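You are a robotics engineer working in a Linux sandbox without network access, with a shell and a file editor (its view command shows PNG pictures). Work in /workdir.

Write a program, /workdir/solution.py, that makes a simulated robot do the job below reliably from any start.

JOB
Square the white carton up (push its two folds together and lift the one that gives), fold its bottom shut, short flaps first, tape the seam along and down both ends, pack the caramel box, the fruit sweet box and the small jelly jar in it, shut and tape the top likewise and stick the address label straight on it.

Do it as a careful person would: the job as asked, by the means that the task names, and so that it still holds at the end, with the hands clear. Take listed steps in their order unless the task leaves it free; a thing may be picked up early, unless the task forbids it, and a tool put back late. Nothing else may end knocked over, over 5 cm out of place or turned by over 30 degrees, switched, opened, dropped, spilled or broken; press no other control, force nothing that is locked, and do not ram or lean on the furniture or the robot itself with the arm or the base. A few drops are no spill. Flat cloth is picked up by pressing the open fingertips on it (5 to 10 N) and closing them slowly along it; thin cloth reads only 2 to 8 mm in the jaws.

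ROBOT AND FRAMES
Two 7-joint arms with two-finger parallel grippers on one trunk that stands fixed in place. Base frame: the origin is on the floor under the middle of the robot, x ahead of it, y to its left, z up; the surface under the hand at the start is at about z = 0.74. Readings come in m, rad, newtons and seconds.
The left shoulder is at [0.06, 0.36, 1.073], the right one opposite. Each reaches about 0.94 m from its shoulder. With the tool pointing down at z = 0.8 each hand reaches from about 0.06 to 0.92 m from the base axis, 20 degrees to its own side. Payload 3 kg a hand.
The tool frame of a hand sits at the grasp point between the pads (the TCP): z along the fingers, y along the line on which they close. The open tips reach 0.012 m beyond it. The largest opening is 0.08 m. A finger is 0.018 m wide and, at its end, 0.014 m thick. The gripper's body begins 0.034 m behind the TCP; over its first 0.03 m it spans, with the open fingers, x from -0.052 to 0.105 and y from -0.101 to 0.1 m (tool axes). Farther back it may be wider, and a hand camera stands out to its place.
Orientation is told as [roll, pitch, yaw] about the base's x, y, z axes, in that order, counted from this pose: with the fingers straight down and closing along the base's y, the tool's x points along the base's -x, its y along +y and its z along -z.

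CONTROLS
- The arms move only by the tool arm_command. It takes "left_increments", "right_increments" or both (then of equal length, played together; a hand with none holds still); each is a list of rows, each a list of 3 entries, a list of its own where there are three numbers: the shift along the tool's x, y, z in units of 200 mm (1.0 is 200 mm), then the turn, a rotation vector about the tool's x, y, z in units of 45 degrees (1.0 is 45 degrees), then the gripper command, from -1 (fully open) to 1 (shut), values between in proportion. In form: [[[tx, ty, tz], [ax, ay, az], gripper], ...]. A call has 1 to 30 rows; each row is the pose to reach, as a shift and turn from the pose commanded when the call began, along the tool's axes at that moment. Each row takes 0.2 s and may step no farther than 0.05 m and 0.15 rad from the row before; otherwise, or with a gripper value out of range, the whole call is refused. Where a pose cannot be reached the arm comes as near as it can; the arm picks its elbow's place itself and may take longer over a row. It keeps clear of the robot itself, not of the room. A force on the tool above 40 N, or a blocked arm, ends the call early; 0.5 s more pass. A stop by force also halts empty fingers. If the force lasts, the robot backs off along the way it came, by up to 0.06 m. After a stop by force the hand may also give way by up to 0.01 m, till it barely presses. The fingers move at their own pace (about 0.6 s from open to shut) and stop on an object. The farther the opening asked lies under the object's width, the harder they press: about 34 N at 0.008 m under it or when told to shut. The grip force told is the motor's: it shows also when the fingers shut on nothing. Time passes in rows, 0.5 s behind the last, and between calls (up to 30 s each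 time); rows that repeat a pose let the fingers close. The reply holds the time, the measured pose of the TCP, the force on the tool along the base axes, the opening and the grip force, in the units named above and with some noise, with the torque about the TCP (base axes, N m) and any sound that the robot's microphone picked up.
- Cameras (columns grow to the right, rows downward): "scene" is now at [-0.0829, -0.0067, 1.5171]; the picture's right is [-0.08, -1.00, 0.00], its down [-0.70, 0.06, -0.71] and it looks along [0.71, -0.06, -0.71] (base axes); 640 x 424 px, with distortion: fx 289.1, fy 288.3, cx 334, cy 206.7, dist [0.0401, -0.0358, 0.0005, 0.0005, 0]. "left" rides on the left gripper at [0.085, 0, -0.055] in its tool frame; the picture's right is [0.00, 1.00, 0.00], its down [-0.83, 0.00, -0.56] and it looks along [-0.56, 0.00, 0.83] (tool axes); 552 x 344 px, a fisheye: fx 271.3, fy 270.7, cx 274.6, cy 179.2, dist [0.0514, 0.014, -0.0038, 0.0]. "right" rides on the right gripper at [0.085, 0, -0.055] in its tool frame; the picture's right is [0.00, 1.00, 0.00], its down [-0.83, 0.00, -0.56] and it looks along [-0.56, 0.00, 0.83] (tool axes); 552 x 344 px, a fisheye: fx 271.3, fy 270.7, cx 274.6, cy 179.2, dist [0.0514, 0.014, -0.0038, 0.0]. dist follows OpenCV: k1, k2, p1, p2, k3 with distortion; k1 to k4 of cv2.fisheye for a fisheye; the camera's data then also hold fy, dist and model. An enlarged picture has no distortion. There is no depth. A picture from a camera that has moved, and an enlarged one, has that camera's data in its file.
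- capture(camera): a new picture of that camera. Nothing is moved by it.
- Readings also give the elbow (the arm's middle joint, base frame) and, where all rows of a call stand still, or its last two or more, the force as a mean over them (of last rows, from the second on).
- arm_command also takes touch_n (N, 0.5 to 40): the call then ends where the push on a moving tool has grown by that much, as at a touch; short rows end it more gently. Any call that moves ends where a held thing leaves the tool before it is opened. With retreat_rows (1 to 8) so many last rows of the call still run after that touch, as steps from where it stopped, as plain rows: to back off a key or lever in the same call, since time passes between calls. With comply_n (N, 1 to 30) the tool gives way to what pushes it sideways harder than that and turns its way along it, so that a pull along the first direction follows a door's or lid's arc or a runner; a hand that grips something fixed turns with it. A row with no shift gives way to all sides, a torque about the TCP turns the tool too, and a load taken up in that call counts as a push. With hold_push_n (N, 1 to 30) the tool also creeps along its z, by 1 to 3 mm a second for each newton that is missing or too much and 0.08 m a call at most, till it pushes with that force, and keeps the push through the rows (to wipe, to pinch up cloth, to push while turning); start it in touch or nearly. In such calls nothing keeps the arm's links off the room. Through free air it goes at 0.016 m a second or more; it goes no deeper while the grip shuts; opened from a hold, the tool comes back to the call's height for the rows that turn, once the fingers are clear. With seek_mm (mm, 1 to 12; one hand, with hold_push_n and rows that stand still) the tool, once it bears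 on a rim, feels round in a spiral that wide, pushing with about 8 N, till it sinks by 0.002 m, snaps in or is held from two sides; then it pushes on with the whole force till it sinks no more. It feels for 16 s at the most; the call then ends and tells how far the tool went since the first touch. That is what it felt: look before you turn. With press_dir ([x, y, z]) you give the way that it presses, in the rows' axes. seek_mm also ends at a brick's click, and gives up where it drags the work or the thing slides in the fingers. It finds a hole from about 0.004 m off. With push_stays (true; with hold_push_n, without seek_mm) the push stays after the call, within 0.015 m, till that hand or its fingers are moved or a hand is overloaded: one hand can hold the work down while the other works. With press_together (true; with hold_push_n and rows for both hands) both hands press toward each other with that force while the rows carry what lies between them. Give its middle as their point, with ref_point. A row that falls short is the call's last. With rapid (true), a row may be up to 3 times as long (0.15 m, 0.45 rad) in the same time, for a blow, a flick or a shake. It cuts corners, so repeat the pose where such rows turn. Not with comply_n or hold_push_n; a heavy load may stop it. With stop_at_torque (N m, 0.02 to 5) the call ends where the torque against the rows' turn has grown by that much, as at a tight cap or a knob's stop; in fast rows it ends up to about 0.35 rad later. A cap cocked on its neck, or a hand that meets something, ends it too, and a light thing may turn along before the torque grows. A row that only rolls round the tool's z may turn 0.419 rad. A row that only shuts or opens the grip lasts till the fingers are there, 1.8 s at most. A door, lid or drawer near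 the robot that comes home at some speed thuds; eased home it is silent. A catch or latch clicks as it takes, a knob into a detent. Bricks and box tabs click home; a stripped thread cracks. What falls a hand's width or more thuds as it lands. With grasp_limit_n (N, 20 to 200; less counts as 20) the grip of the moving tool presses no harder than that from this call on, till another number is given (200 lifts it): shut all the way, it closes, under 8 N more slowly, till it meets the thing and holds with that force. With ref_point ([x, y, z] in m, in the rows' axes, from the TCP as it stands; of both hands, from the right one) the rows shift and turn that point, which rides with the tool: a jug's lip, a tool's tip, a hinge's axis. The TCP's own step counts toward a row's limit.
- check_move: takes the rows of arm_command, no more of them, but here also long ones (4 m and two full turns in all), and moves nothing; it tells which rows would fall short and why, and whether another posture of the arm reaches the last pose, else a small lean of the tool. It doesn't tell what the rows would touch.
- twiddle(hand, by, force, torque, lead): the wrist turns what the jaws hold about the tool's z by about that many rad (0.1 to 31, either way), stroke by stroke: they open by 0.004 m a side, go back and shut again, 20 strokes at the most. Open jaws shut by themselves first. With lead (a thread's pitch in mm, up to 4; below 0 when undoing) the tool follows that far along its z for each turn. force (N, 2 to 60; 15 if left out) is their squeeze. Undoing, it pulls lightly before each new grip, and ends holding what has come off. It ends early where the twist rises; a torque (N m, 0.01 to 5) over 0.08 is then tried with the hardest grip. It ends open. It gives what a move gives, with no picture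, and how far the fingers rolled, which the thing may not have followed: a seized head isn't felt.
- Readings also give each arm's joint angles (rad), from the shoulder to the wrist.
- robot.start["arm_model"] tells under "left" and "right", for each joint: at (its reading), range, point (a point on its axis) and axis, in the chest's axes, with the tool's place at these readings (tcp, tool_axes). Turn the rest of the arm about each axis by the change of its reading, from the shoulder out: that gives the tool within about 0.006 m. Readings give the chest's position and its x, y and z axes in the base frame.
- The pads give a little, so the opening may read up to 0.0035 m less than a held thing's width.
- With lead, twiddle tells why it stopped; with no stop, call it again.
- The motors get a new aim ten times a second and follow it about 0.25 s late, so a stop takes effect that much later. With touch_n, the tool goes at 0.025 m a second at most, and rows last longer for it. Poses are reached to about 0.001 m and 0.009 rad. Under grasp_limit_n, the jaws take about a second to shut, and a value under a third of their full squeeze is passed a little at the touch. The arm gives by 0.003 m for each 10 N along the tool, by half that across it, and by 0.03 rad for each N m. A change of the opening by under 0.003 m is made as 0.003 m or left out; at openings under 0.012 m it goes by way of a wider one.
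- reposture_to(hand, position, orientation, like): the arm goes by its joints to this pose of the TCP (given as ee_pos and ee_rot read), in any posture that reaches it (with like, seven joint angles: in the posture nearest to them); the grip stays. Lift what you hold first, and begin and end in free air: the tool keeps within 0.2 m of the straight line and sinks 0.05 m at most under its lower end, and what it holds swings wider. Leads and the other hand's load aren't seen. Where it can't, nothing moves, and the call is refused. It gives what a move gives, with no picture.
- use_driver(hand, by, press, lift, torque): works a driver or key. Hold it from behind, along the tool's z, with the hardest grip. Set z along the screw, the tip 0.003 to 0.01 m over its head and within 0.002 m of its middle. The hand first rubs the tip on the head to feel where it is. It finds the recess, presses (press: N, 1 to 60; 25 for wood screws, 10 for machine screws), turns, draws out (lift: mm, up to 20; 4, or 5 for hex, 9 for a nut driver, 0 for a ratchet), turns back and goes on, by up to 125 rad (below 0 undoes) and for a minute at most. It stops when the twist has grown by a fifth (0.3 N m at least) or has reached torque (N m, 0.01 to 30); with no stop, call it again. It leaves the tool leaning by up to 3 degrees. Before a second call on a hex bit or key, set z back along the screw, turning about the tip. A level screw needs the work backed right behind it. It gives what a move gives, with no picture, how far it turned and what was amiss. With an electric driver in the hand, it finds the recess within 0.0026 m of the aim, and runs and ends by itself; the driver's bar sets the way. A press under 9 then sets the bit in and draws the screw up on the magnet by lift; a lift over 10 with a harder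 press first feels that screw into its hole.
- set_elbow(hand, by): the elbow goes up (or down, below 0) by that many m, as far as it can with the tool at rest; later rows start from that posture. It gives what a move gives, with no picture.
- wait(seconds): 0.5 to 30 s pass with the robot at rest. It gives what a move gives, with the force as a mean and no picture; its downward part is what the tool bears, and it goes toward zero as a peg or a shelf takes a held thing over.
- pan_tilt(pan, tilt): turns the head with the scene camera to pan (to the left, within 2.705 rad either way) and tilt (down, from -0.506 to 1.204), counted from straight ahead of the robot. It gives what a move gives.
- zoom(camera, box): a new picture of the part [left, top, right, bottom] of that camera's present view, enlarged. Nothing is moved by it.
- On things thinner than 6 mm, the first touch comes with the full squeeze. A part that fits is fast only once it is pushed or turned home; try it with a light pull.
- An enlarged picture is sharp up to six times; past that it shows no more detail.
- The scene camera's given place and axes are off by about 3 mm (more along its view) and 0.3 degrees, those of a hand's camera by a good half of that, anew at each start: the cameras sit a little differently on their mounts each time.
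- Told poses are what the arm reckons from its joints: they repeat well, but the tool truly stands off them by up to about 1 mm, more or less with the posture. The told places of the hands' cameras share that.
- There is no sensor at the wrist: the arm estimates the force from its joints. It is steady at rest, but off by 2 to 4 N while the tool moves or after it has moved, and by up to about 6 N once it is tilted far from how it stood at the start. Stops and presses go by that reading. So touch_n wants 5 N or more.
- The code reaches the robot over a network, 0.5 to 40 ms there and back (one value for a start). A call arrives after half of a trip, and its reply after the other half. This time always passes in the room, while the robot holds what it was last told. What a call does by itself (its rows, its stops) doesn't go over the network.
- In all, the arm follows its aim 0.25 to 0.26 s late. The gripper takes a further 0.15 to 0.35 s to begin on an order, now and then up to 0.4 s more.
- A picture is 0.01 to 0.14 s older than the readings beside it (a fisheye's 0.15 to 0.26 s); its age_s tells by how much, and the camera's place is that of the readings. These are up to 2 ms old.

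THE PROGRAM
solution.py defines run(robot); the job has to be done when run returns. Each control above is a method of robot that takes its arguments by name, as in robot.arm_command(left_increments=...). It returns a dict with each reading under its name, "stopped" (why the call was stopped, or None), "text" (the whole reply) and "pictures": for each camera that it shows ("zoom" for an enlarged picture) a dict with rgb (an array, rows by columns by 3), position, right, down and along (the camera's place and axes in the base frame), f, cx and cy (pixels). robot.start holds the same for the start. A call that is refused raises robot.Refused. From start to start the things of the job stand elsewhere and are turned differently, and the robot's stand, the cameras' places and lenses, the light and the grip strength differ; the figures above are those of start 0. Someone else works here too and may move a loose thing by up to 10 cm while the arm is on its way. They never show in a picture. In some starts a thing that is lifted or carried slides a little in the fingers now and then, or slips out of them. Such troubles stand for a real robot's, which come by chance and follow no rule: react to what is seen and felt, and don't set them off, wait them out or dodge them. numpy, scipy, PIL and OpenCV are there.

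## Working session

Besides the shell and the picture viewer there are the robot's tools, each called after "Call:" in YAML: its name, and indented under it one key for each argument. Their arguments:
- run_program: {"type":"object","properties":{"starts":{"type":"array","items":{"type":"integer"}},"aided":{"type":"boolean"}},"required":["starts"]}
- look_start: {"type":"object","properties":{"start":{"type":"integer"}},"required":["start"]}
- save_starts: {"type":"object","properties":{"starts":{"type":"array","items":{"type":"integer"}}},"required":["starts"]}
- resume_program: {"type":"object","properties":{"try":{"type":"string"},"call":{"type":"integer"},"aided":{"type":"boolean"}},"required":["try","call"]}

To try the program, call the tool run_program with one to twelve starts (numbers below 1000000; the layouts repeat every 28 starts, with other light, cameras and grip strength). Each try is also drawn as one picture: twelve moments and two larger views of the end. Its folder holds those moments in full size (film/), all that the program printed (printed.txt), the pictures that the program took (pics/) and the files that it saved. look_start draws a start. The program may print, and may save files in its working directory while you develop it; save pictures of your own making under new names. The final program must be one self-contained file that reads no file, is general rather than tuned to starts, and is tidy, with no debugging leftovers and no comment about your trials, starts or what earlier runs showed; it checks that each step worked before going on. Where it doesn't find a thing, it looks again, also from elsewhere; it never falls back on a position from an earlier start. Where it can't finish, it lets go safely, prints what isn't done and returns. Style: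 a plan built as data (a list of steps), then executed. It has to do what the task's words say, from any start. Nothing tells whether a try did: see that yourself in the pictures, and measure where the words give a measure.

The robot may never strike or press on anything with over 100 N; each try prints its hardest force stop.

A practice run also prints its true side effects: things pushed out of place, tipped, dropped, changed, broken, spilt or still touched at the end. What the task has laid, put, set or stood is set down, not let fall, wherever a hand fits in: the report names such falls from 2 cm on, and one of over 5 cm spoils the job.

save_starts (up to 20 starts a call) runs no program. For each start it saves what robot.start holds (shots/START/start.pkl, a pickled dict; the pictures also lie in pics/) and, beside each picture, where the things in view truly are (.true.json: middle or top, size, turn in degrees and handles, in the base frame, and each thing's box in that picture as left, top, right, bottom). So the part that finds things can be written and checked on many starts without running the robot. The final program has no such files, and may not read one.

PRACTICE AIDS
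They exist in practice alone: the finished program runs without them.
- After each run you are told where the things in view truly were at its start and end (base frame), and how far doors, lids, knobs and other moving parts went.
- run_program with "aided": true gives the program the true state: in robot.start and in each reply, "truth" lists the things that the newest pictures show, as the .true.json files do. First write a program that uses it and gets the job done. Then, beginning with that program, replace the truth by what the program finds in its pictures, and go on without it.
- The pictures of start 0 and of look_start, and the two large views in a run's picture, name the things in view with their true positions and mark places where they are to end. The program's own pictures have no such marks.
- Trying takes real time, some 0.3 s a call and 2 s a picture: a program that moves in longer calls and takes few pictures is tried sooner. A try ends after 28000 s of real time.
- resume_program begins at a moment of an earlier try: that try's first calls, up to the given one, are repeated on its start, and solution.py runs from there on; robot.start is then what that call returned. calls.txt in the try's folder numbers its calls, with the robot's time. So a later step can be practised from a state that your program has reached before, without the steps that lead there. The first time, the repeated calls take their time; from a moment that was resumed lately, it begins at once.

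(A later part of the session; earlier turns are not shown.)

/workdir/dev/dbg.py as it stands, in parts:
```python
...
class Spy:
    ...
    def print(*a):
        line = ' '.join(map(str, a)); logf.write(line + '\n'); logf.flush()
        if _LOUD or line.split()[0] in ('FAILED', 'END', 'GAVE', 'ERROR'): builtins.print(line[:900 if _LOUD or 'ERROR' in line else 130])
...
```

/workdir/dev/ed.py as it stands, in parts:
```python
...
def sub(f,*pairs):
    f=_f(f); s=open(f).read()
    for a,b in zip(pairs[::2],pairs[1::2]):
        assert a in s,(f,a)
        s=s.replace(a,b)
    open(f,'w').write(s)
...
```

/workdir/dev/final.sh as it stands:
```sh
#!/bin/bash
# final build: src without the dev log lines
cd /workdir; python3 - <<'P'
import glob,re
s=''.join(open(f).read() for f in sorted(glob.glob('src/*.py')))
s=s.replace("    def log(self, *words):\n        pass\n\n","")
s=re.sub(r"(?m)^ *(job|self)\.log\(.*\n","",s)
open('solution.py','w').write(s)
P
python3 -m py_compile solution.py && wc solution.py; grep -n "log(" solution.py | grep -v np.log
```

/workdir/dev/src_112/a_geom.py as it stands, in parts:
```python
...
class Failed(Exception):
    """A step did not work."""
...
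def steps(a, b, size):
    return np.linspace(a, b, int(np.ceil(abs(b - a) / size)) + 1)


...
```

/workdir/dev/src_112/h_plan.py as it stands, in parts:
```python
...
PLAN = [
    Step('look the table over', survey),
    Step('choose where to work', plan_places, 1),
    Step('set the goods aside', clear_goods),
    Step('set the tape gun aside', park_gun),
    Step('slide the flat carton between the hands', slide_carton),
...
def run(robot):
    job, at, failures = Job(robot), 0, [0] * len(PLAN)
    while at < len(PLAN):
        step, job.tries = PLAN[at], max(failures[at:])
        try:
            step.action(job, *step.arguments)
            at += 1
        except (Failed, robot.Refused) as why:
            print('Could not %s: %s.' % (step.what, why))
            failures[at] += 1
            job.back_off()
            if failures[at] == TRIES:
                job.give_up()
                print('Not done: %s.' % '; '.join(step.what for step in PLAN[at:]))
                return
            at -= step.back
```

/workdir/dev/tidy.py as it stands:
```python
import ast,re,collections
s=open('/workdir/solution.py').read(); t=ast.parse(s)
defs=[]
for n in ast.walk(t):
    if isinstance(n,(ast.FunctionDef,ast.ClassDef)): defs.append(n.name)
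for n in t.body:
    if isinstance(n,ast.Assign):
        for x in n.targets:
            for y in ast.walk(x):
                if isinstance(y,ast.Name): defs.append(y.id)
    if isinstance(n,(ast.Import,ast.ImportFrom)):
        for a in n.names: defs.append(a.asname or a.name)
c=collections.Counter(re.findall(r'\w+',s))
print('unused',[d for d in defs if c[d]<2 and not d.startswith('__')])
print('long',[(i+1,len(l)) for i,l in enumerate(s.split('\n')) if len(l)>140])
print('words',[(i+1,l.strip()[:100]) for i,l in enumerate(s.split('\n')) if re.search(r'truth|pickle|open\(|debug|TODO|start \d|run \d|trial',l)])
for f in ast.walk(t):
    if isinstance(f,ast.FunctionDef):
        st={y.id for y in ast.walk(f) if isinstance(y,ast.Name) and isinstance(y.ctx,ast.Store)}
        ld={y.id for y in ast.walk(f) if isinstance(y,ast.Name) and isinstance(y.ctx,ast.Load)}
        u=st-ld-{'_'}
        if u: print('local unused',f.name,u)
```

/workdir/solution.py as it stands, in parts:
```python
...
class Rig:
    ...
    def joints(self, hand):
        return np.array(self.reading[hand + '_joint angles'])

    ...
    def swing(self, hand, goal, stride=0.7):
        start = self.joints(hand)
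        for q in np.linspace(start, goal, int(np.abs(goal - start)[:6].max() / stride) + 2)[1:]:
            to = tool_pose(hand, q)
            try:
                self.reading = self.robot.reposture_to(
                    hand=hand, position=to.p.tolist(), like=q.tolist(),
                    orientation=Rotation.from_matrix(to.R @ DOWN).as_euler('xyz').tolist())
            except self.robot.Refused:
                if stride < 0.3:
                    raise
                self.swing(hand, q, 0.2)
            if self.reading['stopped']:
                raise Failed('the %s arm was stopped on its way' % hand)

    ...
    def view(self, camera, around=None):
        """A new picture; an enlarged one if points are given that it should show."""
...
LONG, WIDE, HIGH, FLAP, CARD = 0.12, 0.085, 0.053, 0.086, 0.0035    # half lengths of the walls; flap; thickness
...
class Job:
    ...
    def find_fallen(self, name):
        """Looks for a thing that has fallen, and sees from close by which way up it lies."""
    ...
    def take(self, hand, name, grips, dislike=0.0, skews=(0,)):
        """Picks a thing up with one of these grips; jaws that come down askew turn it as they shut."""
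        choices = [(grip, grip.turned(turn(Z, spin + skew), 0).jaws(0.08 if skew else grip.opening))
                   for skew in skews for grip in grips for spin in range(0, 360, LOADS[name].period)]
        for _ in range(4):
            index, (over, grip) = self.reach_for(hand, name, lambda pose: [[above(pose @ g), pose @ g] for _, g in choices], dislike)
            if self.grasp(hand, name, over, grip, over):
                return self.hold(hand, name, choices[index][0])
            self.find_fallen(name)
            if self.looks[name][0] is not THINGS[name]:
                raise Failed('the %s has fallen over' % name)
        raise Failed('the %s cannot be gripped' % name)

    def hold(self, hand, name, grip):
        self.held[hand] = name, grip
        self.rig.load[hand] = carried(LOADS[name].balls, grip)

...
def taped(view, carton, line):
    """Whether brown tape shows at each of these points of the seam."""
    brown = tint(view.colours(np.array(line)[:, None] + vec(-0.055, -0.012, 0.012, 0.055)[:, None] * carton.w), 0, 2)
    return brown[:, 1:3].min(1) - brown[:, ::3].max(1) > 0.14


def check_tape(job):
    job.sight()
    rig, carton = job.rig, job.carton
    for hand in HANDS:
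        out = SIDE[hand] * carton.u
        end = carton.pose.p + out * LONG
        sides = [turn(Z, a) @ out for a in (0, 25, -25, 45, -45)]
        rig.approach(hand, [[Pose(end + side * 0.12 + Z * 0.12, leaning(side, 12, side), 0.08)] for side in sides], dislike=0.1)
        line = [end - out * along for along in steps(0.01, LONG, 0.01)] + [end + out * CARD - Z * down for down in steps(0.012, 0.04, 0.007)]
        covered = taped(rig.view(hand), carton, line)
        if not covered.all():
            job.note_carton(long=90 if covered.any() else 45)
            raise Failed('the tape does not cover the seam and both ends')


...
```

View /workdir/view/m1.png

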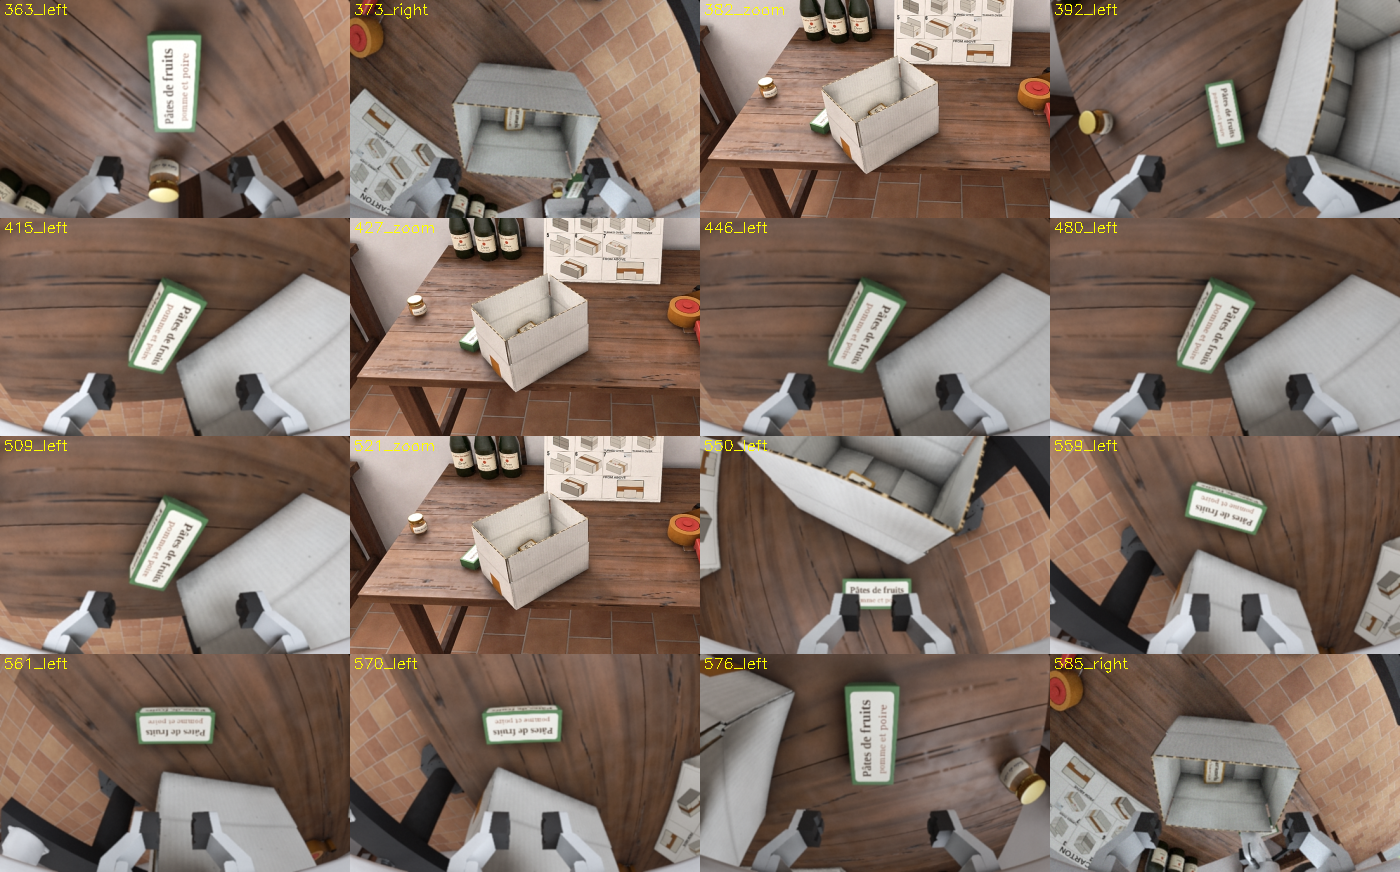

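View /workdir/view/m2.png

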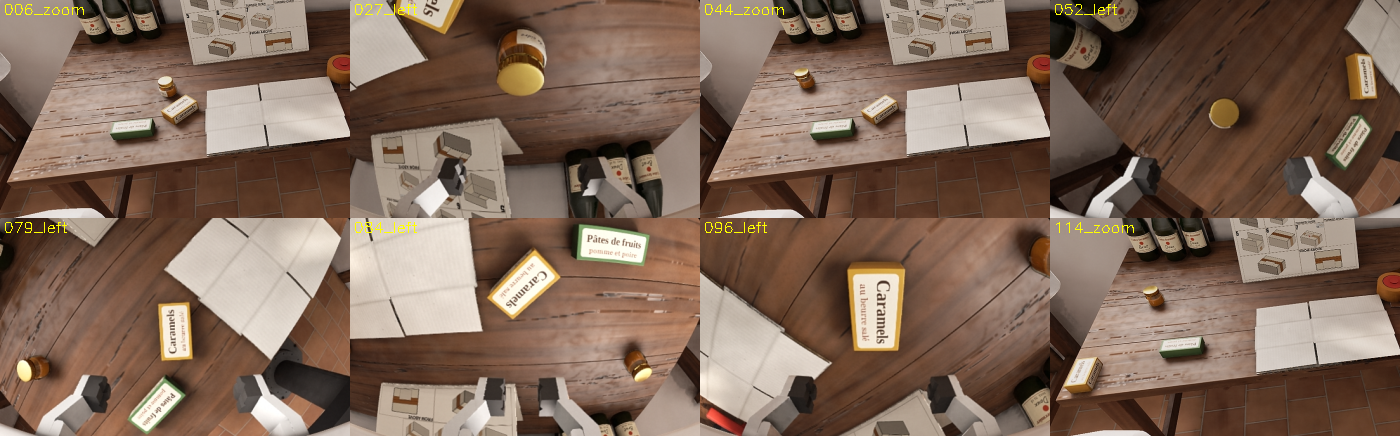

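```bash
cd /workdir && sed -n 1178,1243p solution.py; grep -n "def finger_balls" -A8 solution.py; grep -n "def tip_at" -A10 solution.py; grep -n "^GOODS" -A2 solution.py; grep -n "def turned" -A4 solution.py; awk '$1>=388 && $1<=412' runs/113_start1023/calls.txt | tr '\n' ';'
```

```text
def goods_grip(name, pitch=0, roll=0, offset=0.0, play=0.02):
    _, width, height = GOODS[name]
    return Pose((offset, 0, height - (0.005 if name == JAR else 0.002)), turn(X, roll) @ turn(Y, pitch) @ DOWN, width + play)


def quarter_turn(look):
    """The grip on a thing that lies tipped over, before and after the turn that brings its far end uppermost."""
    length, width, height = 2 * look.blocks[0].half
    slant = (50, -X) if length > height else (40, X)
    grip = Pose((length / 2 - 0.011, 0, height / 2 if height == width else height - 0.011), leaning(X, *slant), width + 0.027)
    return grip, Pose(0 * Z, turn(Z, 90 * (width < height < length))) @ Pose((height / 2, 0, length / 2), turn(Y, -90)) @ grip


def level_grips(look):
    """Grips on the middle of a thing that lies tipped over."""
    _, width, height = 2 * look.blocks[0].half
    return [Pose(Z * (height - min(0.02, width / 2.6, height / 2.6)), leaning(X, lean, camera * X), width + play)
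            for play in (0.025, 0.012) for lean in (0, 25, -25) for camera in (1, -1)]


# Where each of the goods goes on the carton's floor, how far it is tilted on the way so that the hand fits in, and its grip.
Berth = namedtuple('Berth', 'place tilt detour grip')
BERTHS = {CARAMEL: Berth((0.028, 0.035, 90), -11, 0, goods_grip(CARAMEL, offset=-0.008)),
          FRUIT: Berth((-0.032, -0.019, -90), 20, -0.008, goods_grip(FRUIT, offset=0.01)),
          JAR: Berth((0.02, -0.05, -90), -9, 0.008, goods_grip(JAR, pitch=-24))}


def packing_path(carton, name, grip):
    place, tilt, detour, _ = BERTHS[name]
    rest = laid(*carton.place) @ Pose((*place[:2], 2 * CARD), turn(Z, place[2]))
    goal = (rest @ grip.jaws(0)).turned(turn(carton.w, tilt), rest.p + carton.u * np.sign(tilt) * GOODS[name][1] / 2)
    entry, aside = goal + carton.u * detour, -0.012 * rest.R[:, 0]
    return [entry + aside + Z * 0.24, entry + aside + Z * 0.17, entry + Z * 0.15, entry + Z * 0.008, goal + Z * 0.007, goal]


# Ways to pinch the label: the side on which the hand's camera is, and how far the hand is turned in the plane of its pads.
PINCHES = [(side, swivel) for swivel in (0, 30, -30, 50) for side in (1, -1)]


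def pinching(slope, style):
    """Tool axes with which the label runs down from the pads at this slope."""
    return axes(vec(cos(slope), 0, -sin(slope)), style[0] * Y) @ turn(Y, style[1])


def pinch_path(label, style):
    """The open fingers go round the free end of the label and lift it; shut, they draw it off the feeder."""
    pinch = label @ Pose((-0.048, 0, 0.077), pinching(35, style), 0.03)
    return [pinch + label.R @ vec(x, 0, z) for x, z in ((-0.06, 0.11), (-0.04, 0.01), (0, 0), (0.004, 0.016), (-0.06, 0.11))]


def label_path(goal, style):
    """Lays the label, far end first, so that its middle comes to lie at the goal."""
    def down(angle):
        return vec(cos(angle), 0, -sin(angle))

    lay = [goal @ Pose(0.055 * X - 0.038 * (down(far) + down(middle)) - 0.029 * down(near), pinching(near, style))
           for far, middle, near in ((53, 48, 35), (25, 48, 45), (0, 40, 52), (0, 20, 58), (0, 4, 62))]
    return [lay[0] + Z * 0.05, *lay, lay[-1] - goal.R @ (0.05 * down(62) + 0.025 * X)]


def label_paths(carton, style):
    return [label_path(carton.pose @ Pose((0, LABEL_ASIDE, 0), turn(Z, yaw)), style) for yaw in (0, 180)]


262:def finger_balls(opening):
263-    return [(0, s * (opening / 2 + y), z, r) for s in (-1, 1) for y, z, r in ((0.007, 0.002, 0.011), (0.013, -0.02, 0.014))]
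264-
265-
266-# ---------------------------------------------------------------- moving the robot
267-
268-Way = namedtuple('Way', 'cost index track poses opening')
269-Pair = namedtuple('Pair', 'cost left right')
270-
977:def tip_at(point, R, way, opening=0.0):
978-    """The hand whose fingertips, pressing this way, just touch the point."""
979-    return Pose(point - R @ vec(np.sign(R[:, 0] @ way) * TIP_HALF, 0, TIP), R, opening)
980-
981-
982-def drag_paths(pose, goal, point, opening=0.06):
983-    """The open fingertips come down on this point of a thing and take it to the goal."""
984-    touches = [tip_at(vec(*point), leaning(out, lean, -out), -Z, opening)
985-               for lean in (0, 25, 45) for a in range(0, 360, 45) for out in [turn(Z, a) @ X]]
986-    return [[pose @ t + Z * 0.16, pose @ t + Z * 0.003, goal @ t + Z * 0.003, goal @ t + Z * 0.16] for t in touches]
987-
820:GOODS = {CARAMEL: vec(0.095, 0.052, 0.034), FRUIT: vec(0.11, 0.048, 0.03), JAR: vec(0.052, 0.052, 0.058)}
821-
822-
101:    def turned(self, R, about):
102-        return Pose(about + R @ (self.p - about), R @ self.R, self.opening)
103-
104-
105-def laid(x, y, yaw):
388 819.8 s capture;389 822.7 s reposture_to;390 824.7 s reposture_to;391 826.6 s reposture_to;392 828.3 s reposture_to;393 829.9 s reposture_to;394 830.0 s capture;395 831.3 s reposture_to;396 831.3 s capture;397 834.3 s reposture_to;398 835.8 s reposture_to;399 837.3 s reposture_to;400 840.2 s reposture_to;401 843.0 s reposture_to;402 845.8 s reposture_to;403 845.8 s capture;404 846.6 s arm_command;405 849.2 s arm_command;406 851.1 s arm_command;407 855.1 s arm_command;408 856.7 s arm_command;409 858.4 s reposture_to;410 860.0 s reposture_to;411 861.6 s reposture_to;412 862.8 s reposture_to;
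```

```bash
cd /workdir && grep -h -o -i -E "stop[a-z]*[:= ]+.{0,90}" runs/11[012]_start*/log.txt | sed -E 's/[0-9.]+/N/g' | cut -c1-90 | sort | uniq -c | sort -rn | head -12; cat dev/ed.py; head -3 src/a_geom.py; grep -n "stopped" dev/dbg.py dev/fake.py dev/dry.py | cut -c1-220
```

```text
      4 STOP #N stopped (left hand): the held thing left the tool; the commanded pose is now the m
      3 stopped on its way ['shift_goods', 'put', 'approach']
      3 stopped on its way ['poise_gun', '<genexpr>', 'travel']
      3 STOP #N stopped in row N (right hand): the held thing left the tool; the commanded pose is
      3 STOP #N stopped in row N (left hand): the held thing left the tool; the commanded pose is 
      3 STOP #N stopped (right hand): the held thing left the tool; the commanded pose is now the 
      2 STOP #N stopped in row N (right hand): the force on the tool passed its limit at N N (the 
      1 stopped on its way ['approach', 'travel', 'swing']
def _f(f): return '/workdir/' + (f if '/' in f else 'src/%s.py' % f)
def sub(f,*pairs):
    f=_f(f); s=open(f).read()
    for a,b in zip(pairs[::2],pairs[1::2]):
        assert a in s,(f,a)
        s=s.replace(a,b)
    open(f,'w').write(s)
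def cut(f,a,b,new):
    f=_f(f); s=open(f).read(); i=s.index(a); j=s.index(b,i+1) if b else len(s)
    open(f,'w').write(s[:i]+new+s[j:])
from collections import namedtuple
from contextlib import suppress
from copy import copy
dev/dbg.py:73:            if rep.get('stopped') and 'as much as was asked' not in rep['stopped']: print('  STOP #%d' % s.n, rep['stopped'][:160])
dev/dbg.py:76:                if any(k in note for k in ('short', 'reach', 'limit', 'clear', 'blocked', 'left the', 'slid', 'slip')) and not rep.get('stopped'): print('  NOTE #%d' % s.n, note[:170], s.closest())
dev/dry.py:8:        s.n += 1; r = {'stopped': None, 'text': ''}
```

```bash
cd /workdir && cp solution.py dev/solution_113.py && python3 - <<'P'
exec(open('/workdir/dev/ed.py').read())
s=open('src/a_geom.py').read()
open('src/a_geom.py','w').write('''"""Squares a flat carton up, tapes its bottom, packs three goods in it, tapes its top and labels it.

PLAN, at the end, lists the steps; run() takes them in turn and goes back where one of them fails.
Lengths are in m and forces in N; angles are in degrees, apart from those of the joints.
"""
'''+s)
sub('c_rig',"""raise Failed('the %s arm was stopped on its way' % hand)""","""raise Failed('the arm has %s' % self.reading['stopped'].split(';')[0])""")
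sub('f_job',"""                return self.hold(hand, name, choices[index][0])
            self.find_fallen(name)
""","""                return self.hold(hand, name, choices[index][0])
            choices.sort(key=lambda choice: np.allclose(choice[1].R[2], grip.R[2]))
            self.find_fallen(name)
""",'''"""Picks a thing up with one of these grips; jaws that come down askew turn it as they shut."""''',
'''"""Picks a thing up with one of these grips, at another slant if one fails; jaws that come down askew turn it as they shut."""''')
sub('g_steps',"""        line = [end - out * along for along in steps(0.01, LONG, 0.01)] + [end + out * CARD - Z * down for down in steps(0.012, 0.04, 0.007)]
        covered = taped(rig.view(hand), carton, line)""","""        seam = [end - out * along for along in steps(0.01, LONG, 0.01)]
        wall = [end + out * CARD - Z * down for down in steps(0.012, 0.04, 0.007)]
        covered = taped(rig.view(hand), carton, seam + wall)""")
sub('h_plan',"""            print('Could not %s: %s.' % (step.what, why))
            failures[at] += 1
""","""            failures[at] += 1
            print('Attempt %d to %s failed: %s.' % (failures[at], step.what, why))
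""","""            at -= step.back
""","""            at -= step.back
    print('The parcel is packed, taped and labelled.')
""")
P
grep -n "def between" -A12 src/a_geom.py; tail -22 src/h_plan.py; export OMP_NUM_THREADS=1; timeout 550 dev/dry.sh 3 2>&1 | tail -5 | cut -c1-200
```

```text
118:def between(poses, step=0.03, angle=0.12):
119-    """Evenly spaced poses through the given ones, without the first."""
120-    out = []
121-    for a, b in zip(poses, poses[1:]):
122-        rv = Rotation.from_matrix(a.R.T @ b.R).as_rotvec()
123-        n = int(max(1, np.ceil(norm(b.p - a.p) / step), np.ceil(norm(rv) / angle)))
124-        for k in np.arange(1, n + 1) / n:
125-            out.append(Pose(a.p + (b.p - a.p) * k, a.R @ Rotation.from_rotvec(rv * k).as_matrix(), b.opening))
126-    return out
127-
128-
129-class Box:
130-    """A block in the room: middle, axes and half sizes."""
    Step('take the hands away', stand_clear),
]
TRIES = 4


def run(robot):
    job, at, failures = Job(robot), 0, [0] * len(PLAN)
    while at < len(PLAN):
        step, job.tries = PLAN[at], max(failures[at:])
        try:
            step.action(job, *step.arguments)
            at += 1
        except (Failed, robot.Refused) as why:
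            failures[at] += 1
            print('Attempt %d to %s failed: %s.' % (failures[at], step.what, why))
            job.back_off()
            if failures[at] == TRIES:
                job.give_up()
                print('Not done: %s.' % '; '.join(step.what for step in PLAN[at:]))
                return
            at -= step.back
    print('The parcel is packed, taped and labelled.')
3 (choose wh 16s) J C F [110 22] 2.1 [110 22] 1.6 #525 178rad 97deg 51s
```

```bash
cd /workdir && python3 - <<'P'
exec(open('/workdir/dev/ed.py').read())
sub('c_rig',"""raise Failed('the arm has %s' % self.reading['stopped'].split(';')[0])""","""raise Failed(self.reading['stopped'].split(';')[0])""")
P
dev/final.sh; python3 dev/tidy.py
```

```text
  2452  15324 118894 solution.py
unused []
long []
words [(1652, "trial = rig.imagine(['tape gun'] if load else [], load, carton=carton.blocks())"), (1653, "pairs = trial.pairs(paths, ['carton'])"), (1658, 'needed.append(swept(trial, left=pairs[0].left, right=pairs[0].right))')]
```

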